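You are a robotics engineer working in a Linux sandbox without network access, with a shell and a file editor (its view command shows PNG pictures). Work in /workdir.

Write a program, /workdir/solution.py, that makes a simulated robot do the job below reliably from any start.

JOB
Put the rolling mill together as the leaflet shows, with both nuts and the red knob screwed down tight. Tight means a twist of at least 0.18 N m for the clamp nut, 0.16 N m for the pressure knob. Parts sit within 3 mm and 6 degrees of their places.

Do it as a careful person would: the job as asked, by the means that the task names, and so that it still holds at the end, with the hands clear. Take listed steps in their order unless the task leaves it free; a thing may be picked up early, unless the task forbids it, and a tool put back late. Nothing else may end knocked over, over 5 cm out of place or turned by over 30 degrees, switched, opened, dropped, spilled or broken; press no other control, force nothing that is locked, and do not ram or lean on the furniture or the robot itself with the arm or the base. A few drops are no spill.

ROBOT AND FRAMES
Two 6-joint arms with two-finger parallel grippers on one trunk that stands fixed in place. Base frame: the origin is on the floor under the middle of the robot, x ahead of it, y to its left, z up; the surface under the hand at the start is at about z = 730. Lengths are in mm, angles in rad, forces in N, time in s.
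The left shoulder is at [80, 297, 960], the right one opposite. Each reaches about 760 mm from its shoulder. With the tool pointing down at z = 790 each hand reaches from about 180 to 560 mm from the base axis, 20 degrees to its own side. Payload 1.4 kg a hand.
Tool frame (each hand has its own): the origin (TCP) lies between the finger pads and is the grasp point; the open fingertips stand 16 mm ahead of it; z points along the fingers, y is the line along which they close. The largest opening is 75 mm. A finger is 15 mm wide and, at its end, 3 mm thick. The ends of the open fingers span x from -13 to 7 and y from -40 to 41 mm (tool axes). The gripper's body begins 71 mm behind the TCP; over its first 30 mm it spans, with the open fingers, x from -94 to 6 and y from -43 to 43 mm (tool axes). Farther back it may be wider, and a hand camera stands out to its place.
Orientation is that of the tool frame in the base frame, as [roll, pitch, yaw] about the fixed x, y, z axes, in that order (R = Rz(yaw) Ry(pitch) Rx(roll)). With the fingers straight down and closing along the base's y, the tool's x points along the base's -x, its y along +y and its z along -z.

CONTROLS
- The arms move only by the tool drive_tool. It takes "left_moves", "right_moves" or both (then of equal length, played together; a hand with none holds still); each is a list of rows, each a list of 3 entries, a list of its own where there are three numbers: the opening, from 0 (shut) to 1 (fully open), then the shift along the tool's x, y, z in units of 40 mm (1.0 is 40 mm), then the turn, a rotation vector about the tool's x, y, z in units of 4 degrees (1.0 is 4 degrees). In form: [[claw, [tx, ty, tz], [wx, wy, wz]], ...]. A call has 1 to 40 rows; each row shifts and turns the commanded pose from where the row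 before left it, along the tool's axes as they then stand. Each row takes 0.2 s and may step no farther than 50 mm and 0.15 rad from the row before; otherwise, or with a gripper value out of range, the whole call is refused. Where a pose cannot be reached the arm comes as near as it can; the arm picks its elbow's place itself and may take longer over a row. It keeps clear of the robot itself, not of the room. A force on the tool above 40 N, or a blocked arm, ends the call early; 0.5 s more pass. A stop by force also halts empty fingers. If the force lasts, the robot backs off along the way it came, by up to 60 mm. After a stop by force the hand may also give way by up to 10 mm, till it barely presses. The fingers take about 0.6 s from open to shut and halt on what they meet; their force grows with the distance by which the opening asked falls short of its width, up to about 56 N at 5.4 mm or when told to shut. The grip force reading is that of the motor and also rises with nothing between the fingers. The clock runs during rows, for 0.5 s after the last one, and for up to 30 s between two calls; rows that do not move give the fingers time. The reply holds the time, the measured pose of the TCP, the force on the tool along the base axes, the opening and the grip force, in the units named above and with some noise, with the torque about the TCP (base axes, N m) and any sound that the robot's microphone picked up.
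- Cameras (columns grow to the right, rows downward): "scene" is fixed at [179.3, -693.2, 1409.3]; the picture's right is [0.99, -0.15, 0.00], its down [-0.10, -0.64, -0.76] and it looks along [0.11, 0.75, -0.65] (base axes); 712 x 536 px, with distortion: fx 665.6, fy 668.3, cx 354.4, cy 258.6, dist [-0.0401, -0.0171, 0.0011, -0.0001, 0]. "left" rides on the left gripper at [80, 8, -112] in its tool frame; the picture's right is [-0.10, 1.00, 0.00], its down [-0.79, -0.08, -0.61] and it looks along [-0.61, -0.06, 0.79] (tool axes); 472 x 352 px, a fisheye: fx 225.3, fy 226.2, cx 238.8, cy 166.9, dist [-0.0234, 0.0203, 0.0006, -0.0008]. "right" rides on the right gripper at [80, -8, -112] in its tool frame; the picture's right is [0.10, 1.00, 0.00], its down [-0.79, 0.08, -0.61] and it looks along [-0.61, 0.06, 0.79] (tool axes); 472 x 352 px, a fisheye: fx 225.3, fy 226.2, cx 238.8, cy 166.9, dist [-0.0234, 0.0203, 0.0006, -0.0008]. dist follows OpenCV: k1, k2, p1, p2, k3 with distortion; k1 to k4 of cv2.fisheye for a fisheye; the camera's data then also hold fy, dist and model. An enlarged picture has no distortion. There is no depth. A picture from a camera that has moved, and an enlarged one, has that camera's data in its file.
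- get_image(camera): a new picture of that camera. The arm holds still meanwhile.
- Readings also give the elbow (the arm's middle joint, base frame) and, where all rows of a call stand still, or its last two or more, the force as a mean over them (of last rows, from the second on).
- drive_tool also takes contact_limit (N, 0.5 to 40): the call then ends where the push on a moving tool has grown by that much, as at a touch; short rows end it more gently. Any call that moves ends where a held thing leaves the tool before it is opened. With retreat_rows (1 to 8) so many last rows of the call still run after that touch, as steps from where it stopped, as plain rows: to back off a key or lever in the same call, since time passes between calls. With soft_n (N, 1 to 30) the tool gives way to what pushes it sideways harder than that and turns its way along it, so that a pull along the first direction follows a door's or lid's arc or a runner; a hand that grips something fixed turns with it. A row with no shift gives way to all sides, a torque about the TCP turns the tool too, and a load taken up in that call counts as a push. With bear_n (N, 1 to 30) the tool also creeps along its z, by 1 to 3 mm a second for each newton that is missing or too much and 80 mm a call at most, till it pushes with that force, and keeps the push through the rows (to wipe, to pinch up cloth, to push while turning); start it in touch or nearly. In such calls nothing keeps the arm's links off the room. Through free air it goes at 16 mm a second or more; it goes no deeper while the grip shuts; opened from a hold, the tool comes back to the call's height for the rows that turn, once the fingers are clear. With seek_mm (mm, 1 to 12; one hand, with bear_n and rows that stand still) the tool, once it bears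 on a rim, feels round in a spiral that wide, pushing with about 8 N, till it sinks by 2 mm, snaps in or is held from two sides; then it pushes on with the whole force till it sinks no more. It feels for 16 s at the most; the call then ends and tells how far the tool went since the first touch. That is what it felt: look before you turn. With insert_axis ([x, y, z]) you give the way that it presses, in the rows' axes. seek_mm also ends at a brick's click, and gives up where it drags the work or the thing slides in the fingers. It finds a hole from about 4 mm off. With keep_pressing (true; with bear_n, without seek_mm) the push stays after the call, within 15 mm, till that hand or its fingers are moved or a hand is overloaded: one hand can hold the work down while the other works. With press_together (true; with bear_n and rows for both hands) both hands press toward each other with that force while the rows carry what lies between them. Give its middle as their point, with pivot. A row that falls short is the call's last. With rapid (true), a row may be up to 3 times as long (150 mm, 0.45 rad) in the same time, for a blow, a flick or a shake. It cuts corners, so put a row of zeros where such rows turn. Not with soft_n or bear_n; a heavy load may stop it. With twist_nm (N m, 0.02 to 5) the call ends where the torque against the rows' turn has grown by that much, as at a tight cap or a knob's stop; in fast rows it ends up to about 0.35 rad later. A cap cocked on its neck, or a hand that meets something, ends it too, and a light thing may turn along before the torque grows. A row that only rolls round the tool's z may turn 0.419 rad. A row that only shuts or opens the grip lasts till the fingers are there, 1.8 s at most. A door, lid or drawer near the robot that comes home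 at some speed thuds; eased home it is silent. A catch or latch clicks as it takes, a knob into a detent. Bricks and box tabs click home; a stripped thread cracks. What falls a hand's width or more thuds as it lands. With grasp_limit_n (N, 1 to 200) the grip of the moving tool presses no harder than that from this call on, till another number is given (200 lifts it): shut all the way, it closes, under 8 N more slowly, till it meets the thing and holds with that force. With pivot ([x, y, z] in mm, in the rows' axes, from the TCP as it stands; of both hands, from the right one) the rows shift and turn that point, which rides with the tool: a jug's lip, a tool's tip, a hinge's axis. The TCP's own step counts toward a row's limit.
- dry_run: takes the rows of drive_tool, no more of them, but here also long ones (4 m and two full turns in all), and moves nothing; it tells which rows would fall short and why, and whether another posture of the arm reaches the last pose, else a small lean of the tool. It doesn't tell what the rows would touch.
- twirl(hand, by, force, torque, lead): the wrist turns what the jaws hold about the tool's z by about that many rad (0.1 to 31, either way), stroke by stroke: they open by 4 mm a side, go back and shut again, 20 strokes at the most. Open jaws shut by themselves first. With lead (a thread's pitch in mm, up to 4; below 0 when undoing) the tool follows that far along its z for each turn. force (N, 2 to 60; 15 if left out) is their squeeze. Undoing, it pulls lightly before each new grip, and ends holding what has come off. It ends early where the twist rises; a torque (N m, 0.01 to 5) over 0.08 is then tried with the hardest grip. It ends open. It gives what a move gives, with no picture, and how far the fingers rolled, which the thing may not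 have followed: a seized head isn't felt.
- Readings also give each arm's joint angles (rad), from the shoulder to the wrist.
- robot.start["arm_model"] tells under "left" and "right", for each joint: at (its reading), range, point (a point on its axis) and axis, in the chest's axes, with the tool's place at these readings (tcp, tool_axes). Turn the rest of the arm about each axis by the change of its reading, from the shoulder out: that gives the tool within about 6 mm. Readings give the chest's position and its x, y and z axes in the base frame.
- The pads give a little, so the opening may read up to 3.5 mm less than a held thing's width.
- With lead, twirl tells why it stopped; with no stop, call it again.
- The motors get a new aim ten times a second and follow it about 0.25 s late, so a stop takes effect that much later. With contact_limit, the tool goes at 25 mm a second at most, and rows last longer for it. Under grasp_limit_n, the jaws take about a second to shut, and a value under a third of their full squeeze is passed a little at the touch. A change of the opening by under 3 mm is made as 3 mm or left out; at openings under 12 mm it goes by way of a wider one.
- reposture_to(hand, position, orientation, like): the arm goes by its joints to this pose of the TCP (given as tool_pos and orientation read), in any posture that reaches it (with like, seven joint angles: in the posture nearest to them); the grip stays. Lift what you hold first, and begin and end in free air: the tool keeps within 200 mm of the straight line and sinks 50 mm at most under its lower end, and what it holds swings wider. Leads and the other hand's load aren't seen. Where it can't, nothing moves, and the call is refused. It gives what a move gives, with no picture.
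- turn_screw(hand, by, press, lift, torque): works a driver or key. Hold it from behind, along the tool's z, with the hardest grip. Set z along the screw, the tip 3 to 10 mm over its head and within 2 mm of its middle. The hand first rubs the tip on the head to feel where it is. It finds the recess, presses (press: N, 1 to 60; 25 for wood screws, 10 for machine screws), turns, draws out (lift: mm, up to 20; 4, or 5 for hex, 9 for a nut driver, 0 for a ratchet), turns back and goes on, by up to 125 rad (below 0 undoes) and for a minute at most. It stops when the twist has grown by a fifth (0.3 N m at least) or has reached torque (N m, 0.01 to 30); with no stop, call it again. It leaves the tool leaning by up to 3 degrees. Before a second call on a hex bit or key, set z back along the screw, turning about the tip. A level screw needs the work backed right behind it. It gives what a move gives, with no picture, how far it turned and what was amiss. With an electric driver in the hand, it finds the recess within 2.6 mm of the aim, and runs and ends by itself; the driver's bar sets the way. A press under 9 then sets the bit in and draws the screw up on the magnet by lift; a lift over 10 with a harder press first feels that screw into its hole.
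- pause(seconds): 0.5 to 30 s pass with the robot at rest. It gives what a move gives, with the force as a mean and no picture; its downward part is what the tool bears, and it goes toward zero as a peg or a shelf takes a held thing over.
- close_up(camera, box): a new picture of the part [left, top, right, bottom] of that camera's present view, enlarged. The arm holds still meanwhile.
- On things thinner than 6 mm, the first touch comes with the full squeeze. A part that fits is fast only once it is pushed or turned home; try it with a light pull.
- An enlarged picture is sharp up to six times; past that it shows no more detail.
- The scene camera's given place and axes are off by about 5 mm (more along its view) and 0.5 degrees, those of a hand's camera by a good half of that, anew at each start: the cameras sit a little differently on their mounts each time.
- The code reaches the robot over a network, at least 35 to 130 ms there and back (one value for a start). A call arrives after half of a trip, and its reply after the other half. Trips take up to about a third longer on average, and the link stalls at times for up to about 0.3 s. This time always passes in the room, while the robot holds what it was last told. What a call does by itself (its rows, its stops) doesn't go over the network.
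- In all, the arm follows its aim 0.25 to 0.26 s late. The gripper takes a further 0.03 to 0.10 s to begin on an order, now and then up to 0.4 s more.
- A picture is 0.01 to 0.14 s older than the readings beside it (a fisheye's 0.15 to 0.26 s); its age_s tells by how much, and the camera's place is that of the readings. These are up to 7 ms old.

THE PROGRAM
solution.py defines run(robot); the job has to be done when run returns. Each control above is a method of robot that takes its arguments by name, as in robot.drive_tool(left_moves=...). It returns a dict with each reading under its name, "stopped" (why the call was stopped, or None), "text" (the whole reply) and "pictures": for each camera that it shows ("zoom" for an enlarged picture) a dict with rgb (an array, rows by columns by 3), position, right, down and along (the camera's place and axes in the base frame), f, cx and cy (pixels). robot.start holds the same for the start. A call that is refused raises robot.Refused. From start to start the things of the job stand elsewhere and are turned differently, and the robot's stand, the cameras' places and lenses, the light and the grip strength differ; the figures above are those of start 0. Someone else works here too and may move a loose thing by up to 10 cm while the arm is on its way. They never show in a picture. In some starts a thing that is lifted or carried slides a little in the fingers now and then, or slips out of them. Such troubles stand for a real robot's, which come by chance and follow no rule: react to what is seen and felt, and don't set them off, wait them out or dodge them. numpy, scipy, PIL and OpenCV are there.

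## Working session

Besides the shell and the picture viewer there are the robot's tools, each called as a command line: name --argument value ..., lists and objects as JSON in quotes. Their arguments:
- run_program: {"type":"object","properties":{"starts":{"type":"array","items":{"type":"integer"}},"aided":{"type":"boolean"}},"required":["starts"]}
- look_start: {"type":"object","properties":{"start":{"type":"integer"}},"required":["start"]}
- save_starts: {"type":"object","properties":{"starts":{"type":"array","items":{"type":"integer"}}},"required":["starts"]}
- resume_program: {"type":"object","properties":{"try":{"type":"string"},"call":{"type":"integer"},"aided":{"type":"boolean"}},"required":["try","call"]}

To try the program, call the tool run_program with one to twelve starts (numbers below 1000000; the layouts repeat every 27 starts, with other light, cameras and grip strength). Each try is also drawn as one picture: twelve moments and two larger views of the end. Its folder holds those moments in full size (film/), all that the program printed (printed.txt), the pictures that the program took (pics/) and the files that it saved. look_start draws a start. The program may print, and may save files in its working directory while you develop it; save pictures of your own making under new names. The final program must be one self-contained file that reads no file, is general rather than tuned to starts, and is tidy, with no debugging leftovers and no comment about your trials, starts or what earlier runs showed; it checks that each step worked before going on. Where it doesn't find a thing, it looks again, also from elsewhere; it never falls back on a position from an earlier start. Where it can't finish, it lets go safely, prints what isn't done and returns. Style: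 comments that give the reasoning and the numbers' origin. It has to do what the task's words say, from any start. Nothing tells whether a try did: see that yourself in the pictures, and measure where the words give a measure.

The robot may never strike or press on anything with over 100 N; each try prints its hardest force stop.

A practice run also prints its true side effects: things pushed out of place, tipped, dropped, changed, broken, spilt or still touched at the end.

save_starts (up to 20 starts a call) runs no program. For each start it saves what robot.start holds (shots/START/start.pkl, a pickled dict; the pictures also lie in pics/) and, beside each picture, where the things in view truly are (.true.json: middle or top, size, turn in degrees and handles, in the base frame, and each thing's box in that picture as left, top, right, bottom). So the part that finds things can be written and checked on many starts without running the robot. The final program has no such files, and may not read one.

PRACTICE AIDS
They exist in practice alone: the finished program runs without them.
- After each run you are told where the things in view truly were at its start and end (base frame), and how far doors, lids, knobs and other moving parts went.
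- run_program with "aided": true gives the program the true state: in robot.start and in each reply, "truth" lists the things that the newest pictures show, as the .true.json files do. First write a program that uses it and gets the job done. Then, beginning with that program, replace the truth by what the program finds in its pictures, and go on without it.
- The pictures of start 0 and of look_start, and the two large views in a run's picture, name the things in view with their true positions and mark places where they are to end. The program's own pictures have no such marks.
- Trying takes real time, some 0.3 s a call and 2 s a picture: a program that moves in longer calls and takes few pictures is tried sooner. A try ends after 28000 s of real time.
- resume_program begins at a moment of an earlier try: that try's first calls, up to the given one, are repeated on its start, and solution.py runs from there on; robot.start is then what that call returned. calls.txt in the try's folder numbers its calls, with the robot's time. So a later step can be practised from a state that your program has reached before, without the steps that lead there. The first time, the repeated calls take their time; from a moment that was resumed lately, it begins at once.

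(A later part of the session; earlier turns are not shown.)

```bash
cd /workdir; cat src/h_work.py
```

```text
# ----------------------------------------------------------------------------------------------
# The assembly: find a part, take it, line it up by sight, put it in, and see that it sits.
# ----------------------------------------------------------------------------------------------

def note(*words):
    pass


class Fitter(Shop):

    # -- choosing

    def find(self, seat):
        """A loose part for a seat, seen from close by."""
        kind = seat.kind
        for slant in (None, 35, 10):
            if slant:
                self.survey(slant)
            for _ in range(30):
                known = [part for part in self.loose() if part.kind is kind]
                colour = 'grey' if kind.colour == 'dark' else kind.colour
                hunches = [place for other, place in self.hunches if other == colour]
                # A part that was only seen from afar may have been taken for another of its colour.
                alike = [part for part in self.loose() if not part.sure and part.kind.colour in (colour, kind.colour)]
                if any(part.sure for part in known):
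                    return next(part for part in known if part.sure)
                if len(known) > 1:
                    self.check_on(min(known, key=lambda part: (self.route(part, seat, direct=True)[0], norm(part.T[:3, 3]))))
                elif known or alike and len(hunches) < 3:
                    self.check_on((known or alike)[0])
                elif hunches:
                    self.inspect(hunches[0], 60)
                else:
                    break
        raise Setback(f'no {kind.name} was found')

    def check_on(self, part):
        """Looks where a part should be and, if nothing is there, as far round as it may have been moved."""
        spot, radius = apply(part.T, part.kind.shape.middle), part.kind.shape.radius
        if not self.inspect(spot, radius + 18, part)[1]:
            self.inspect(spot, radius + 110)

    def free_spots(self, part, keep_off):
        """Places on the mat, well apart, with the most room round them."""
        spots = np.array([(x, y, 0.0) for x in range(-130, 131, 10) for y in range(-320, 301, 10)])
        others = [apply(T, shape.skin) for shape, T in self.things([part]) if shape not in (TABLE, MAT, WALL)]
        room = cKDTree(np.vstack([*others, *keep_off, MAT.point[MAT.point[:, 2] > 1]])[:, :2]).query(spots[:, :2])[0]
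        room = np.minimum(room - part.kind.shape.radius, 1.5 * np.minimum(spots - MAT.low, MAT.high - spots)[:, :2].min(1) - 30)
        merit, found = np.where(room > 8, np.minimum(room, 50) - norm(spots, axis=1) / 20, -np.inf), []
        while len(found) < 7 and np.isfinite(merit.max()):
            found.append(spots[merit.argmax()])
            merit[norm(spots - found[-1], axis=1) < 80] = -np.inf
        return found

    def route(self, part, seat, ignoring=(), keep_off=(), direct=False, via=None):
        """Cost and legs of the best way to get a part to a seat or, with none, just out of the way.

        direct allows no layover; via names the one stop that a held part is to be taken to."""
        kind, grips = part.kind, grips_of(part.kind)
        obstacles = [self.obstacles(arm, [part, *ignoring], alone=True) for arm in self.arms]
        holder = next((k for k, arm in enumerate(self.arms) if arm.held is part), None)
        own = grips if holder is None else [inv(part.grip)[None], np.array([part.width]), np.zeros(1)]

        def stop(T, grips, **role):
            return Stop(kind, T, self.arms, obstacles, grips, **role)

        def ends(grips):
            first = stop(part.T, grips) if holder is None else InHand(holder, grips)
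            return first, [stop(seat.T, grips, seat=seat, goal=True)] if seat else []

        if via:
            return best_route([InHand(holder, own), stop(via.T, own, seat=via.seat, goal=True)], own[2], 1)
        first, last = ends(own)
        cost, legs = best_route([first, *last], own[2], 1)
        if cost > 14 and not direct:
            if holder is not None:
                grips = [np.concatenate(pair) for pair in zip(grips, own)]
                first, last = ends(grips)
            # What is put aside stays well away from the mill, where hands will need the room.
            keep_off = [*keep_off] if seat else [*keep_off, lathe([(60, 0), (130, 0)], at=(0, -20, 0))]
            layovers = [stop(shifted(pose(rot_z(yaw)) @ rest, spot), grips, toll=5 + k, goal=not seat)
                        for spot in self.free_spots(part, keep_off) for k, rest in enumerate(kind.rests[:kind.steady])
                        for yaw in range(0, kind.period(rest), 30)]
            cost, legs = best_route([first, *layovers, *last], grips[2], 4)
        return cost, legs

    def in_the_way(self, part, points, radii=0.0, margin=4.0):
        """The other loose parts that come within a margin of some balls, the nearest first."""
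        gaps = {other: Obstacles([(other.kind.shape, other.T)]).clearance(points, radii)
                for other in self.loose() if other is not part}
        return sorted((other for other in gaps if gaps[other] < margin), key=gaps.get)

    def plan(self, part, seat, keep_off, depth=0):
        """The next leg on a part's way, as (part, take, leave): its own, or that of a part that must make room."""
        skin = part.kind.shape.skin
        swept = [apply(seat.T, skin) + by for by in stations_on([np.zeros(3), *seat.way], 8)] if seat else []
        blockers = self.in_the_way(part, np.vstack(swept)) if seat else []
        if part.grip is None:
            blockers += self.in_the_way(part, apply(part.T, skin) + 12 * Z, margin=-1.5)
        legs = [] if blockers else self.route(part, seat, keep_off=keep_off)[1]
        if legs:
            return part, *legs[0]
        if part.grip is not None and seat:
            return self.plan(part, None, keep_off + swept, depth)
        if not blockers:
            for move in sum(self.route(part, seat, self.loose(), keep_off)[1], []):
                if move and (move.stop.seat or move.stop.T is part.T):
                    centres, radii = swept_by(move)
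                    blockers += self.in_the_way(part, centres, radii)
                    swept.append(centres[centres[:, 2] - radii < 125])
        for blocker in blockers if depth < 2 and part.grip is None else ():
            with contextlib.suppress(Setback):
                return self.plan(blocker, None, keep_off + swept, depth + 1)
        raise Setback(f'no way to take the {part.kind.name} was found')

    # -- handling

    def look_at(self, arm, part, T, margin):
        """A picture of a part at a pose, with all that may hide some of it."""
        shape = part.kind.shape
        view = arm.look(apply(T, shape.hull + np.sign(shape.hull - shape.middle) * margin))
        view.blockers += [(FRAME, HERE)] + [(p.kind.shape, p.T) for p in self.parts if p is not part and p.grip is None]
        return view

    def watch(self, arm, part, reach):
        """Fits a lying part anew from where the hand is, so that the arm's own errors drop out."""
        T, match, length = part.refit(self.look_at(arm, part, part.T, reach / 2), part.T, stiffness(reach / 2.5, 2.5), reach)
        if length < 25:
            return                                  # hidden from here: the last sight of it has to do
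        if match < 0.4:
            part.sure = False
            raise Setback(f'the {part.kind.name} is not where it was')
        part.T = T

    def feel(self, arm):
        """Fits the held part in the hand.  The pads fix it along their closing line; it may have slid between them."""
        part = arm.held
        if arm.opening < part.width - 7:
            raise Setback(f'the {part.kind.name} is not in the hand')
        view, tool = self.look_at(arm, part, arm.tool() @ part.grip, 4), arm.tool()
        T = tool @ part.grip
        swivelled = [turned(T, rot(tool[:3, 1] * angle), tool[:3, 3]) for angle in (-0.3, -0.12, 0.12, 0.3)]
        T, match, length = part.refit(view, T, stiffness([4, 1.5, 4], [3, 8, 3], tool[:3, :3]), 7, swivelled)
        if length > 40 and coverage(view, part.kind.shape, T) > 0.25:
            if match < 0.35:
                raise Setback(f'the {part.kind.name} cannot be made out in the hand')
            part.grip = inv(tool) @ T

    def take_bearing(self, arm, near):
        """Corrects the arm's pose, for its present posture, by a sight of the frame."""
        points = FRAME.point[norm(FRAME.point - near, axis=1) < 110]
        view = arm.look(points[np.isin(np.arange(len(points)), np.argsort(-apply(inv(arm.camera()), points)[:, 2])[:-len(points) // 10])])
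        view.blockers += [(p.kind.shape, p.T if p.grip is None else arm.tool() @ p.grip) for p in self.parts]
        T, match, length = follow_up(view, FRAME, HERE, stiffness(3, 0.7), 6)
        note('bearing', view, [(FRAME, T)], match, length, offset(T, HERE))
        if match > 0.4 and length > 60:
            arm.base = inv(T) @ arm.base

    def take(self, part, move):
        arm, kind = move.arm, part.kind
        hold = inv(part.T) @ move.tool
        self.park(self.other(arm))
        arm.asked_opening = move.opening
        self.travel(arm, arm.reach(shifted(move.tool, move.back)))
        self.watch(arm, part, 10)
        arm.way_out = [shifted(part.T @ hold, move.back)]
        # Stop with the fingertips just short of the part and see that they will pass it.
        short = min(40, 24 - apply(inv(hold), kind.shape.skin)[:, 2].min()) * unit(move.back)
        for by, within in ((short, np.array([4, 0.25 * (move.opening - move.width), 8])), (np.zeros(3), np.array([1.6, 2.5, 1.6]))):
            arm.glide(shifted(part.T @ hold, by), 5)
            for attempt in range(3):
                self.watch(arm, part, 6)
                miss = abs(apply(inv(arm.tool()), (part.T @ hold)[:3, 3] + by))
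                note('near', miss)
                if (miss < within * (1 + attempt / 3)).all() or attempt == 2:
                    break
                arm.settle(shifted(part.T @ hold, by), 5)
        if norm(miss) > 5:
            raise Setback(f'the hand did not get round the {kind.name}')
        arm.jaws(0, 5)
        note('width', arm.opening, move.width)
        if abs(arm.opening - move.width + 2) > 5:
            arm.jaws(move.opening)
            part.sure = False
            raise Setback(f'the fingers did not close squarely on the {kind.name}')
        # Closing squares the part to the pads, as in the grip that was planned.
        grip = inv(arm.tool()) @ part.T
        planned = inv(hold)
        part.grip = pose(swing(grip[:3, :3] @ planned[1, :3], Y) @ grip[:3, :3], grip[:3, 3] * [1, 0, 1] + planned[1, 3] * Y)
        arm.held, part.width = part, move.width
        arm.way_out = [shifted(arm.tool(), corner) for corner in move.stop.way]
        self.back_out(arm)
        self.feel(arm)

    def locate(self, arm, seat):
        """The held part's pose, by sight of it and, at a seat, of the frame."""
        self.feel(arm)
        if seat:
            self.take_bearing(arm, seat.T[:3, 3])
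        return arm.tool() @ arm.held.grip

    def line_up(self, arm, goal, way, seat):
        """Brings the held part onto the line that runs along a way through a pose."""
        for attempt in range(4):
            arm.settle(goal @ inv(arm.held.grip))
            miss = offset(self.locate(arm, seat), goal)
            note('lined up', miss, arm.sag * 1000)
            if not seat or norm(np.cross(miss[:3], way)) < 1.0 + 0.2 * attempt and norm(miss[3:]) < 0.025:
                break

    def advance(self, arm, goal, way):
        """Moves the held part along a way to a pose; False where something stops it short.

        The arm is a spring of 0.2 to 0.5 N/mm, so aiming 8 mm on pushes with 4 N at the most."""
        end = goal @ inv(arm.held.grip)
        length = (end - arm.tool())[:3, 3] @ way
        for done in [*np.arange(17, length - 8, 35), length]:
            target = shifted(end, (done - length) * way)
            arm.follow(arm.line(target, 2.5 if done <= 25 else 4))
            for push in (4, 8, None):
                behind = (target - arm.tool())[:3, 3] @ way
                note('advance', done, offset(arm.tool(), target))
                if behind < (2.5 if done == length else 4.5):
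                    break
                if push is None:
                    return False
                if behind > 6 and done <= 25:
                    self.feel_round(arm, shifted(target, (4 - behind) * way), way, 2 + push / 2)
                    arm.glide(target, 2.5)
                else:
                    arm.shake(shifted(target, push * way), 3)
        return True

    @staticmethod
    def feel_round(arm, centre, way, radius):
        """Rubs the part lightly over what it has met, in a widening spiral, so that it can drop in."""
        t = np.sqrt(np.linspace(0, 1, 36))
        spiral = t[:, None] * np.c_[radius * np.cos(5 * np.pi * t), radius * np.sin(5 * np.pi * t), 2 * t]
        arm.follow(arm.reach(np.array([shifted(centre, by) for by in spiral @ swing(Z, way).T])), 0)

    def leave(self, move):
        arm, stop, part = move.arm, move.stop, move.arm.held
        place = move.tool @ part.grip
        poses = [shifted(place, corner) for corner in stop.way[::-1] if not move.slide or corner[2] > move.slide + 5]
        poses.append(shifted(place, move.slide * Z))
        self.travel(arm, arm.reach(poses[0] @ inv(part.grip)))
        arm.way_out = [arm.tool()]
        if stop.seat:
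            self.locate(arm, stop.seat)
        arm.glide(poses[1] @ inv(part.grip), 6)
        for hover, goal in zip(poses[1:], poses[2:]):
            way = unit((goal - hover)[:3, 3])
            arm.way_out.insert(0, hover @ inv(part.grip))
            # If it will not go in where it seems to be lined up, the sight may be a little off: try round about.
            for aside in ((0, 0), (0, 0), (1, 1), (-1, -1), (1, -1), (-1, 1)):
                aside = swing(Z, way)[:, :2] @ aside
                self.line_up(arm, shifted(hover, aside), way, stop.seat)
                if self.advance(arm, shifted(goal, aside), way) or not stop.seat:
                    break
                note('jam', offset(self.locate(arm, stop.seat), goal))
                arm.glide(hover @ inv(part.grip), 4)
            else:
                raise Setback(f'the {part.kind.name} does not go in')
        if stop.seat:
            note('end', offset(self.locate(arm, stop.seat), place))
        if stop.seat and stop.seat.twist:
            self.screw(move)
        else:
            self.let_go(arm, move)
        part.T, part.seat, part.sure = place, stop.seat, False
        self.back_out(arm)

    def let_go(self, arm, move):
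        part = arm.held
        part.T, part.grip, arm.held = arm.tool() @ part.grip, None, None
        if not move.slide:
            arm.jaws(0, 2)                          # with the springs slack, what is under it takes its weight
        arm.jaws(move.opening)
        arm.way_out = [shifted(arm.tool(), move.back)]

    def verify(self, arm, part):
        """Whether a part that was just let go sits in its place."""
        seat = part.seat
        self.take_bearing(arm, seat.T[:3, 3])
        T, match, length = part.refit(self.look_at(arm, part, part.T, 8), part.T, stiffness(3, 3), 8)
        note('verify', match, length, offset(T, seat.T))
        return True

    def install(self, seat):
        setbacks = 0
        for _ in range(24):
            try:
                part = next((arm.held for arm in self.arms if arm.held), None) or self.find(seat)
                part, take, leave = self.plan(part, seat if part.kind is seat.kind else None, [])
                note('route', part.kind.name, [(take, leave)])
                if take and not part.sure:
                    self.check_on(part)
                    continue
                if take:
                    self.take(part, take)
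                    legs = self.route(part, None, via=leave.stop)[1]
                    if not legs:
                        continue
                    leave = legs[0][1]
                self.leave(leave)
                if not part.seat:
                    self.watch(leave.arm, part, 8)
                    part.sure = True
                elif self.verify(leave.arm, part):
                    return True
            except Setback as setback:
                print(setback)
                note('SETBACK', setback)
                self.recover()
                setbacks += 1
                if setbacks == 8:
                    break
        return False

    def recover(self):
        for arm in self.arms:
            part = arm.held
            if part and arm.opening < part.width - 7:
                part.T, part.grip, part.sure, arm.held = part.kind.resting(np.eye(3), arm.tool()[:3, 3] * [1, 1, 0]), None, False, None
            self.back_out(arm)
```

```bash
cd /workdir; cat src/d_robot.py src/f_plan.py
```

```text
# ----------------------------------------------------------------------------------------------
# The arms.  Joints are [yaw, shoulder, elbow, wrist pitch, wrist swing, roll]; lengths and limits
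# are those of robot.start["arm_model"].
# ----------------------------------------------------------------------------------------------

LIMITS = np.array([[-2.0, -1.536, 0.35, -1.536, -1.536, -2.059], [2.0, 2.059, 3.054, 1.536, 1.536, 2.059]])
UPPER_ARM, FOREARM, FOREARM_BEND, WRIST_LINK = 264.0, math.hypot(245, 60), math.atan2(60, 245), 74.1
WRIST_TO_TCP = np.array([44, 0, 166.3])
DOWN = np.diag([-1.0, 1.0, -1.0])
FULL_OPENING = 75.0
# How far each moving joint trails its command (rad), measured by driving it to and fro.
FRICTION = np.array([7.5, 21.5, 16.5, 11.5, 11, 12]) * 1e-3
# The middle of that band lies this far from the command when the hand is empty.
EMPTY_SAG = np.array([0, -1.5, -3.5, 0, 0, 0]) * 1e-3
# Newton metres that bend each joint by a radian: they give the sag under a load.
SPRING = np.array([80, 80, 80, 10, 10, 10])


def turns_about(axis, angle):
    R = np.zeros(np.shape(angle) + (3, 3))
    i, j = (axis + 1) % 3, (axis + 2) % 3
    R[..., axis, axis] = 1
    R[..., i, i] = R[..., j, j] = np.cos(angle)
    R[..., j, i], R[..., i, j] = np.sin(angle), -np.sin(angle)
    return R


def forward(q, side):
    """Tool poses for joint angles (one set or many), and the elbow, wrist pitch axis and wrist."""
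    yaw, shoulder, elbow, pitch, sway, roll = np.moveaxis(np.asarray(q), -1, 0)
    fore, tilt = shoulder + elbow - FOREARM_BEND, shoulder + elbow + pitch - np.pi
    out = np.cumsum([20 + UPPER_ARM * np.sin(shoulder), FOREARM * np.sin(fore), -WRIST_LINK * np.sin(tilt)], 0)
    up = np.cumsum([960 + UPPER_ARM * np.cos(shoulder), FOREARM * np.cos(fore), -WRIST_LINK * np.cos(tilt)], 0)
    places = np.stack([60 + out * np.cos(yaw), 300 * side + out * np.sin(yaw), up], -1)
    T = np.zeros(np.shape(yaw) + (4, 4))
    T[..., :3, :3] = turns_about(2, yaw) @ turns_about(1, tilt) @ turns_about(0, sway) @ turns_about(2, roll) @ DOWN
    T[..., :3, 3], T[..., 3, 3] = places[2] + T[..., :3, :3] @ WRIST_TO_TCP, 1
    return T, places


def backward(T, side):
    """Joint angles, elbow up, for tool poses (one or many); NaN where the arm is too short."""
    wrist = T[..., :3, 3] - T[..., :3, :3] @ WRIST_TO_TCP - [60, 300 * side, 960]
    yaw = np.arctan2(wrist[..., 1], wrist[..., 0])
    M = turns_about(2, -yaw) @ T[..., :3, :3] @ DOWN
    tilt = np.arctan2(M[..., 0, 2], M[..., 2, 2])
    out = np.hypot(wrist[..., 0], wrist[..., 1]) - 20 + WRIST_LINK * np.sin(tilt)
    up = wrist[..., 2] + WRIST_LINK * np.cos(tilt)
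    with np.errstate(invalid='ignore'):
        bend = np.arccos((out ** 2 + up ** 2 - UPPER_ARM ** 2 - FOREARM ** 2) / (2 * UPPER_ARM * FOREARM))
    shoulder = np.arctan2(out, up) - np.arctan2(FOREARM * np.sin(bend), UPPER_ARM + FOREARM * np.cos(bend))
    pitch = (tilt - shoulder - bend - FOREARM_BEND) % (2 * np.pi) - np.pi
    return np.stack([yaw, shoulder, bend + FOREARM_BEND, pitch, -np.arcsin(np.clip(M[..., 1, 2], -1, 1)),
                     np.arctan2(M[..., 1, 0], M[..., 1, 1])], -1)


def joint_room(q):
    """Least distance (rad) of any joint from its limits; -1 where there is no solution."""
    return np.nan_to_num(np.minimum(q - LIMITS[0], LIMITS[1] - q).min(-1), nan=-1.0)


# ----------------------------------------------------------------------------------------------
# The gripper, in its tool frame, measured from close-up pictures.  A finger is a wedge; each row
# below is a cut through it: z, least x, most x, inner face and back (from the middle of the pad).
# ----------------------------------------------------------------------------------------------

FINGER_CUTS = np.array([(16, -3, 4.9, -0.3, 2.3), (14.7, -5.3, 6.5, -0.2, 2.8), (-5, -23.2, 6.5, 0.7, 5.8),
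                        (-18, -34.5, 6.5, 1.3, 9.4), (-30, -44.7, 6.5, 1.8, 14.7), (-45, -62.7, 6.5, 2.5, 21),
                        (-55, -94, 6.5, 3, 24.2), (-63, -94, 6.5, 3.3, 24.2)])
GRIPPER_BODY = Shape([box(-94, 6, -43, 43, -101, -71), box(-90, 8, -38, 38, -71, -62)], step=50)


def finger_pieces(side, opening=0.0):
    cuts = [box(x0, x1, side * (y0 + opening / 2), side * (y1 + opening / 2), z, z) for z, x0, x1, y0, y1 in FINGER_CUTS]
    return [np.vstack(cuts[:3])] + [np.vstack(cuts[k:k + 2]) for k in range(2, len(cuts) - 1)]


def finger_cut(z):
    return [np.interp(z, FINGER_CUTS[::-1, 0], FINGER_CUTS[::-1, k]) for k in range(1, 5)]


def gripper_skin():
    """Balls (x, y, z, radius, side of the finger they move with) that cover the gripper and its camera."""
    balls = []
    for z in np.r_[16, 14.7, 11:-20:-4, -24:-63:-6.5]:
        x0, x1, y0, y1 = finger_cut(z)
        across = np.linspace(x0, x1, 2 + int((x1 - x0) / (4 if z > -20 else 7)))
        rim = [(x, y) for x in across for y in (y0, y1)] + [(x, (y0 + y1) / 2) for x in (x0, x1) if y1 - y0 > 8]
        balls += [(x, s * y, z, 0, s) for x, y in rim for s in BOTH]
    balls += [(x, y, -66, 6, 0) for x in np.linspace(-87, 2, 9) for y in np.linspace(-36, 36, 7)]
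    balls += [(x, y, -87, 14, 0) for x in np.linspace(-82, -6, 5) for y in (-31, -10, 10, 31)]
    balls += [(-44, 0, z, 33, 0) for z in (-115, -135, -155)]
    balls += [(x, 0, -122, 10, 0) for x in np.arange(-5, 70, 12)] + [(84, y, -118, 22, 0) for y in (-7, 7)]
    return np.array(balls, float)


FINGERS = {side: Shape(finger_pieces(side), step=50) for side in BOTH}
SKIN = gripper_skin()


def gripper_balls(opening):
    return SKIN[:, :3] + np.outer(SKIN[:, 4], Y * opening / 2), SKIN[:, 3]


class Setback(Exception):
    """Something did not go as planned; the step is thought over and tried again."""


class Arm:
    """One arm with its camera.  Poses are in the mill's frame, joint angles are as the motors read them."""

    def __init__(self, robot, name):
        self.robot, self.name, self.side = robot, name, 1 if name == 'left' else -1
        self.note(robot.start)
        self.aim, self.aim_known = self.reading, True       # rows build on the commanded pose
        self.lens = robot.start['pictures'][name]
        self.given_mount = inv(self.reading) @ camera_pose(self.lens)
        self.base, self.offsets, self.mount = np.eye(4), np.zeros(6), self.given_mount
        self.asked_opening, self.sag = FULL_OPENING, EMPTY_SAG
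        self.held, self.way_out = None, []

    def note(self, reply):
        roll, pitch, yaw = reply[self.name + '_orientation']
        self.reading = pose(rot(Z * yaw) @ rot(Y * pitch) @ rot(X * roll), reply[self.name + '_tool_pos'])
        self.q = backward(self.reading, self.side)
        self.opening, self.reply = reply[self.name + '_width'], reply

    def tool(self, q=None):
        return self.base @ forward((self.q if q is None else q) + self.offsets, self.side)[0]

    def reach(self, T):
        return backward(inv(self.base) @ T, self.side) - self.offsets

    def link_balls(self, q):
        """Centres and radii of balls that cover the upper arm, the forearm and the wrist."""
        elbow, pitch, wrist = forward(q + self.offsets, self.side)[1]
        shoulder = np.array([60, 300 * self.side, 960])
        back = unit((wrist - shoulder) * [1, 1, 0])
        back -= (back @ (pitch - wrist)) * (pitch - wrist) / WRIST_LINK ** 2
        centres = np.vstack([np.linspace(shoulder, elbow, 5)[1:], np.linspace(elbow, pitch, 7)[1:],
                             wrist + np.outer([0, 45], unit(back))])
        return apply(self.base, centres), np.array([50, 50, 50, 65, 60, 50, 45, 45, 45, 48, 40, 38])

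    # -- moving

    def drive(self, commands, **options):
        """Sends joint commands, one for each 0.2 s.  The robot rounds rows to two decimals; so does this."""
        rows = []
        for goal in forward(np.array(commands), self.side)[0]:
            distance, angle = gap(self.aim, goal)
            for left in range(max(1, math.ceil(distance / 48), math.ceil(angle / 8.2)), 0, -1):
                step = inv(self.aim) @ between(self.aim, goal, 1 / left)
                shift, turn = np.round(step[:3, 3] / 40, 2), np.round(np.degrees(rotvec(step[:3, :3])) / 4, 2)
                self.aim = self.aim @ pose(rot(np.radians(4 * turn)), 40 * shift)
                rows.append([self.asked_opening / FULL_OPENING, shift.tolist(), turn.tolist()])
        for first in range(0, len(rows), 40):
            self.note(self.robot.drive_tool(**{self.name + '_moves': rows[first:first + 40]}, **options))
            if self.reply['stopped']:
                self.lose_aim()
                raise Setback(f'the {self.name} arm was stopped: {self.reply["stopped"]}')

    def lose_aim(self):
        """After a stop, or a move that the robot steered itself, the commanded pose is only roughly known."""
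        self.aim_known = 'now the measured one' in self.reply['text']
        self.aim = self.reading if self.aim_known else forward(self.q + self.lead(self.q), self.side)[0]

    def regain_aim(self):
        """In free air: a move to a pose given outright makes the commanded pose known again."""
        if not self.aim_known:
            T = forward(np.clip(self.q + self.lead(self.q), LIMITS[0] + 0.02, LIMITS[1] - 0.02), self.side)[0]
            angles = [math.atan2(T[2, 1], T[2, 2]), -math.asin(T[2, 0]), math.atan2(T[1, 0], T[0, 0])]
            self.note(self.robot.reposture_to(hand=self.name, position=T[:3, 3].tolist(), orientation=angles,
                                              like=self.reply[self.name + '_joint angles']))
            self.aim, self.aim_known = T, True

    def follow(self, path, rest=3):
        """Runs along joint angles; each joint's command leads by what its friction holds it back.

        The wrist takes about a second to catch up, so some rows of rest follow before anything is looked at."""
        path = np.vstack([self.q, path])
        k = np.arange(1, len(path))
        trend = path[np.minimum(k + 1, len(path) - 1)] - path[np.maximum(k - 3, 0)]
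        commands = path[1:] + [self.lead(q) for q in path[1:]] + FRICTION * np.clip(trend / 0.004, -1, 1)
        self.drive(np.clip([*commands, *[commands[-1]] * rest], LIMITS[0] + 0.005, LIMITS[1] - 0.005))

    def line(self, goal, step=8.0, start=None):
        """Joint angles along the straight way to a tool pose, step mm (or step / 3 degrees) apart."""
        start = self.tool() if start is None else start
        distance, angle = gap(start, goal)
        n = max(2, math.ceil(max(distance, 3 * angle) / step))
        path = self.reach(np.array([between(start, goal, k / n) for k in range(1, n + 1)]))
        if joint_room(path).min() < -0.02 or abs(np.diff(path, axis=0)).max() > 0.5:
            raise Setback(f'the {self.name} arm cannot follow a straight line there')
        return path

    def glide(self, goal, step=8.0, rest=3):
        self.follow(self.line(goal, step), rest)

    def settle(self, goal, swings=6, size=1.8):
        """Comes to rest within about 1 mm of a pose, where plain moves stick up to 10 mm off.

        The joints swing about the goal with fading strokes, so friction cannot hold them to one side.
        What error stays is sag, and is allowed for from then on."""
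        q = self.shake(goal, swings, size)
        note('SAG', self.name, self.held and self.held.kind.name, (q * 1000).round().tolist(), ((self.lead(q) + q - self.q) * 1000).round(1).tolist())
        self.sag = self.sag + (0.7 if joint_distance(q, self.q) > 5 else 0.3) * np.clip(q - self.q, -0.03, 0.03)

    def shake(self, goal, swings=5, size=1.8):
        q, n = self.line(goal)[-1], 4 * swings
        wave = np.r_[0, np.linspace(size, 0.7, n) * np.sin(np.arange(1, n + 1) * np.pi / 2), 0]
        # Neighbouring joints swing against each other, which keeps the tool's own swing small.
        self.drive(q + self.lead(q) + np.outer(wave, FRICTION * [1, 1, -1, -1, -1, 1]))
        return q

    def jaws(self, opening, rows=4):
        """Sets the opening (mm) with the arm at rest and its springs slack."""
        self.asked_opening = float(np.clip(opening, 0, FULL_OPENING))
        self.sag = EMPTY_SAG
        self.drive([self.q + self.sag] * rows)

    def lead(self, q):
        """How far the command must lead the joints against their sag and the weight of what is held."""
        if self.held is None:
            return self.sag
        height = (self.tool(q + np.vstack([np.zeros(6), 1e-4 * np.eye(6)])) @ self.held.grip)[:, 2, 3]
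        return self.sag + (height[1:] - height[0]) / 1e-4 * 9.81e-6 * self.held.kind.grams / SPRING

    # -- seeing

    def camera(self, q=None):
        return self.tool(q) @ self.mount

    def blockers(self, T=None):
        T = self.tool() if T is None else T
        return [(GRIPPER_BODY, T)] + [(FINGERS[s], T @ pose(p=Y * s * self.opening / 2)) for s in BOTH]

    def fisheye(self, points, q=None):
        """Where points fall in the camera's plain picture (its small distortion does not matter here)."""
        x = apply(inv(self.camera(q)), points)
        sideways = norm(x[:, :2], axis=1, keepdims=True) + 1e-9
        return self.lens['f'] * np.arctan2(sideways, x[:, 2:]) * x[:, :2] / sideways + [self.lens['cx'], self.lens['cy']]

    def look(self, points, widest=300):
        """An enlarged picture that just holds the points."""
        pixels = self.fisheye(np.asarray(points))
        size = np.array(self.lens['rgb'].shape[1::-1])
        low, high = np.clip(pixels.min(0), 0, size - 1), np.clip(pixels.max(0), 0, size - 1)
        half = np.clip((high - low) / 2, 30, widest / 2)
        middle = np.clip((low + high) / 2, half, size - 1 - half)
        corners = np.r_[middle - half, middle + half].round().astype(int).tolist()
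        picture = self.robot.close_up(camera=self.name, box=corners)['pictures']['zoom']
        view = View(picture)
        view.q, view.opening = backward(view.T @ inv(self.given_mount), self.side), self.opening
        self.q = view.q
        self.place_view(view)
        return view

    def place_view(self, view):
        """Gives a view the pose that the present calibration says it was taken from."""
        T = self.tool(view.q)
        view.T = T @ self.mount
        view.blockers = [(GRIPPER_BODY, T)] + [(FINGERS[s], T @ pose(p=Y * s * view.opening / 2)) for s in BOTH]


# ----------------------------------------------------------------------------------------------
# Choosing how to take a part: one grip has to work both where the part lies and where it goes.
# Where none does, the part is set down on the way, turned over or within the other arm's reach.
# ----------------------------------------------------------------------------------------------

@functools.cache
def grips_of(kind):
    """Tool poses in the part's frame that hold it well, with the width between the pads and a cost."""
    shape, found, done = kind.shape, [], []
    step = 3 if shape.radius < 56 else 4
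    for direction, width in kind.spans:
        axes = swing(Y, direction)
        plane = square_grid(shape.radius + 10, 1.5) @ axes[:, ::2].T
        borne = [(shape.distance(plane + s * (width / 2 - 0.15) * direction) < 0)
                 & (shape.distance(plane + s * (width / 2 + 0.5) * direction) > 0) for s in BOTH]
        touch = plane[borne[0] & borne[1]]
        touch = touch[np.random.default_rng(0).permutation(len(touch))[:400]]
        places = square_grid(shape.radius + 15, step)
        for R in (axes @ rot_y(angle) @ flip for angle in range(0, 360, 15) for flip in (np.eye(3), HALF_TURN)):
            if any(abs(kind.twins[:, :3, :3] @ R - other).max((1, 2)).min() < 0.01 for other in done):
                continue
            done.append(R)
            points, skin = (touch @ R)[:, ::2], shape.skin @ R
            near = places[cdist(places, points).min(1) < 15]
            x, z = np.moveaxis(points - near[:, None], -1, 0)
            on_pad = (z < 14) & (z > -10) & (x < 5.5) & (x > finger_cut(z)[0] + 1)
            count = on_pad.sum(1, keepdims=True) + 1e-9
            middle = on_pad @ points / count
            spread = np.sqrt(np.maximum(on_pad @ points ** 2 / count - middle ** 2, 0).sum(1)) + 1e-9
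            depth = 16 - (middle - near)[:, 1]
            # Nothing wider than the grip may lie under the fingers, and nothing may reach the palm.
            x, z = np.moveaxis(skin[abs(skin[:, 1]) > width / 2 + 0.8][:, ::2] - near[:, None], -1, 0)
            clear = ~((z < 18) & (x < 8.5) & (x > finger_cut(z)[0] - 2)).any(1) & (skin[:, 2].min() - near[:, 1] > -55)
            # A broad patch near the part's middle keeps it from swivelling, and one well inside the tips from popping out.
            cost = 4 / spread + norm(middle, axis=1) * math.sqrt(kind.grams) / 400 + 0.25 * np.maximum(8 - depth, 0)
            cost += abs(near[:, 0] - middle[:, 0] - 3) / 20
            cost[~clear | (spread < 1.7) | (count[:, 0] < 4) | (depth < 4.5)] = np.inf
            # Keep the best and then those farthest from the ones kept: cramped places need the odd ones.
            good = np.flatnonzero(cost < min(4, cost.min() + 1.6))
            apart = np.full(len(good), 99.0)
            for _ in range(min(20, len(good))):
                k = good[(apart / (0.6 + cost[good] - cost.min())).argmax()]
                found.append((pose(R, R[:, ::2] @ near[k]), width, cost[k]))
                apart = np.minimum(apart, norm(near[good] - near[k], axis=1))
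    return [np.array(column) for column in zip(*found)]


def square_grid(reach, step):
    line = np.arange(-(reach // step), reach // step + 1) * step
    return np.stack(np.meshgrid(line, line), -1).reshape(-1, 2)


def stations_on(corners, step):
    """Points along a broken line, the corners among them."""
    return np.vstack([corners[0]] + [np.linspace(a, b, 1 + math.ceil(norm(b - a) / step))[1:]
                                     for a, b in zip(corners, corners[1:])])


# The corners of fingers, body and camera: whichever way the hand is held, one of them is the lowest.
GRIPPER_CORNERS = np.vstack([FINGERS[-1].hull, FINGERS[1].hull, GRIPPER_BODY.hull, box(62, 106, -29, 29, -140, -96)])
LIFT = np.array([8 * Z, 45 * Z])


class Stop:
    """A pose at which a part is taken or left, with the cost of every grip there for both arms.

    Costs start as what the joints alone say; check() adds what things in the way say."""

    def __init__(self, kind, T, arms, obstacles, grips, seat=None, toll=0.0, goal=False):
        self.kind, self.T, self.arms, self.obstacles, self.grips = kind, T, arms, obstacles, grips
        self.seat, self.toll, self.goal, self.moves = seat, toll, goal, {}
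        self.way, self.slides = (seat.way, range(0, seat.slide + 1, 6)) if seat else (LIFT, [0])
        tools = T @ kind.twins[:, None] @ grips[0]
        sunk = (tools[..., 2, :3] @ GRIPPER_CORNERS.T).min(-1) + tools[..., 2, 3] - abs(tools[..., 2, 1]) * grips[1] / 2
        hopeful = (sunk > min(ground_level(T[:3, 3]), apply(T, kind.shape.hull)[:, 2].min()) - 1) & (tools[..., 2, 2] < 0.1)
        tools, self.cost = tools[hopeful], np.full((2,) + hopeful.shape, np.inf, np.float32)
        lifted = tools.copy()
        lifted[:, :3, 3] += self.way[-1]
        for k, arm in enumerate(arms):
            room = np.minimum(joint_room(arm.reach(tools)), joint_room(arm.reach(lifted)))
            self.cost[k][hopeful] = np.where(room > 0.07, 0.12 / np.maximum(room, 0.07) + 1.2 * (1 + tools[:, 2, 2]), np.inf)

    def clearance(self, k, tool, offsets, opening):
        arm, room = self.arms[k], 10.0
        for by in offsets:
            q = arm.reach(shifted(tool, by))
            room = self.obstacles[k].arm_clearance(arm, q, opening, cap=room) if joint_room(q) > 0.05 else -1
            if room < 2:
                break
        return room

    def check(self, k, twin, grip):
        tool, width = self.T @ self.kind.twins[twin] @ self.grips[0][grip], self.grips[1][grip]
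        best = (np.inf, None)
        for slide in self.slides:
            end = slide * Z
            corners = [end] + [corner for corner in self.way if not slide or corner[2] > slide]
            carried = self.clearance(k, tool, stations_on(corners, 10), width)
            if carried < 2:
                continue
            # Coming to a part takes more room than letting go of it.
            for spare in (16, 7) if self.seat else (22, 14, 9):
                opening = min(width + spare, FULL_OPENING)
                for back in (-50 * tool[:3, 2], unit(self.way[0]) * 50):
                    offsets = stations_on([end, end + back], 10)
                    room = self.clearance(k, tool, offsets, opening)
                    if room >= 2 and self.passes_part(tool, offsets - end, opening):
                        extra = 5 / carried + 5 / room - 1 + slide / 8 + (3 if self.seat else 12) / spare
                        best = min(best, (extra, Move(self, self.arms[k], tool, width, opening, back, slide)),
                                   key=lambda option: option[0])
                        break
            if best[0] < 1.5 + slide / 8:
                break
        self.cost[k, twin, grip] += best[0]
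        self.moves[k, twin, grip] = best[1]

    def passes_part(self, tool, offsets, opening):
        centres, radii = gripper_balls(opening)
        centres = apply(inv(self.T), apply(tool, centres) + offsets[1:, None])
        return (self.kind.shape.distance(centres.reshape(-1, 3)).reshape(centres.shape[:2]) - radii).min() > 0.5


# The tool's pose on the part, the opening for coming and going, the way back from there, and how far the part sinks.
Move = collections.namedtuple('Move', 'stop arm tool width opening back slide')


def swept_by(move):
    """Centres and radii of balls that cover the hand and the arm on their ways to and from a stop."""
    arm, end = move.arm, move.slide * Z
    centres, radii = gripper_balls(move.opening)
    tools = [shifted(move.tool, by) for by in stations_on([end + move.back, end, *move.stop.way], 10)]
    balls = [(apply(T, centres), radii) for T in tools] + [arm.link_balls(arm.reach(T)) for T in tools]
    return [np.concatenate(column) for column in zip(*balls)]


class InHand:
    """Stands for the first stop when the part is already held: only the last of the grips is open to it."""
    toll, goal = 0.0, False

    def __init__(self, arm_number, grips):
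        self.cost = np.full((2, 1, len(grips[1])), np.inf, np.float32)
        self.cost[arm_number, 0, -1] = 0
        self.moves = {(arm_number, 0, len(grips[1]) - 1): None}


def best_route(stops, grip_costs, most_legs):
    """Cheapest chain of carries from the first stop to a goal: its cost, and the two moves of each leg.

    Only the chain that looks cheapest is checked against obstacles; that repeats until it stays the cheapest."""
    table = np.array([stop.cost.min(1) for stop in stops])              # stop, arm, grip
    tolls, goals = np.array([stop.toll for stop in stops]), np.array([stop.goal for stop in stops])
    for _ in range(20000):
        ahead = np.where(goals, tolls, np.inf)
        tables = []
        for _ in range(most_legs):
            leaving = table + ahead[:, None, None].astype(np.float32)
            leaving[0] = np.inf
            tables.append((leaving.argmin(0), table + leaving.min(0) + grip_costs))
            ahead = np.where(goals, 0, tables[-1][1].min((1, 2))) + tolls
        if not np.isfinite(ahead[0]):
            return np.inf, []
        here, legs, unchecked = 0, [], []
        for targets, totals in tables[::-1]:
            if not goals[here]:
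                k, grip = np.unravel_index(totals[here].argmin(), totals[here].shape)
                ends = [(i, (k, stops[i].cost[k, :, grip].argmin(), grip)) for i in (here, targets[k, grip])]
                unchecked += [(i, key) for i, key in ends if key not in stops[i].moves]
                here = ends[1][0]
                legs.append([stops[i].moves.get(key) for i, key in ends])
        if not unchecked:
            return ahead[0], legs
        # The stops at both ends are the cramped ones; sifting them first saves most of the work.
        i, (k, _, grip) = min(unchecked, key=lambda u: 0 < u[0] < len(stops) - 1)
        while (key := (k, stops[i].cost[k, :, grip].argmin(), grip)) not in stops[i].moves and np.isfinite(stops[i].cost[key]):
            stops[i].check(*key)
        table[i, k, grip] = stops[i].cost[k, :, grip].min()
    return np.inf, []
```

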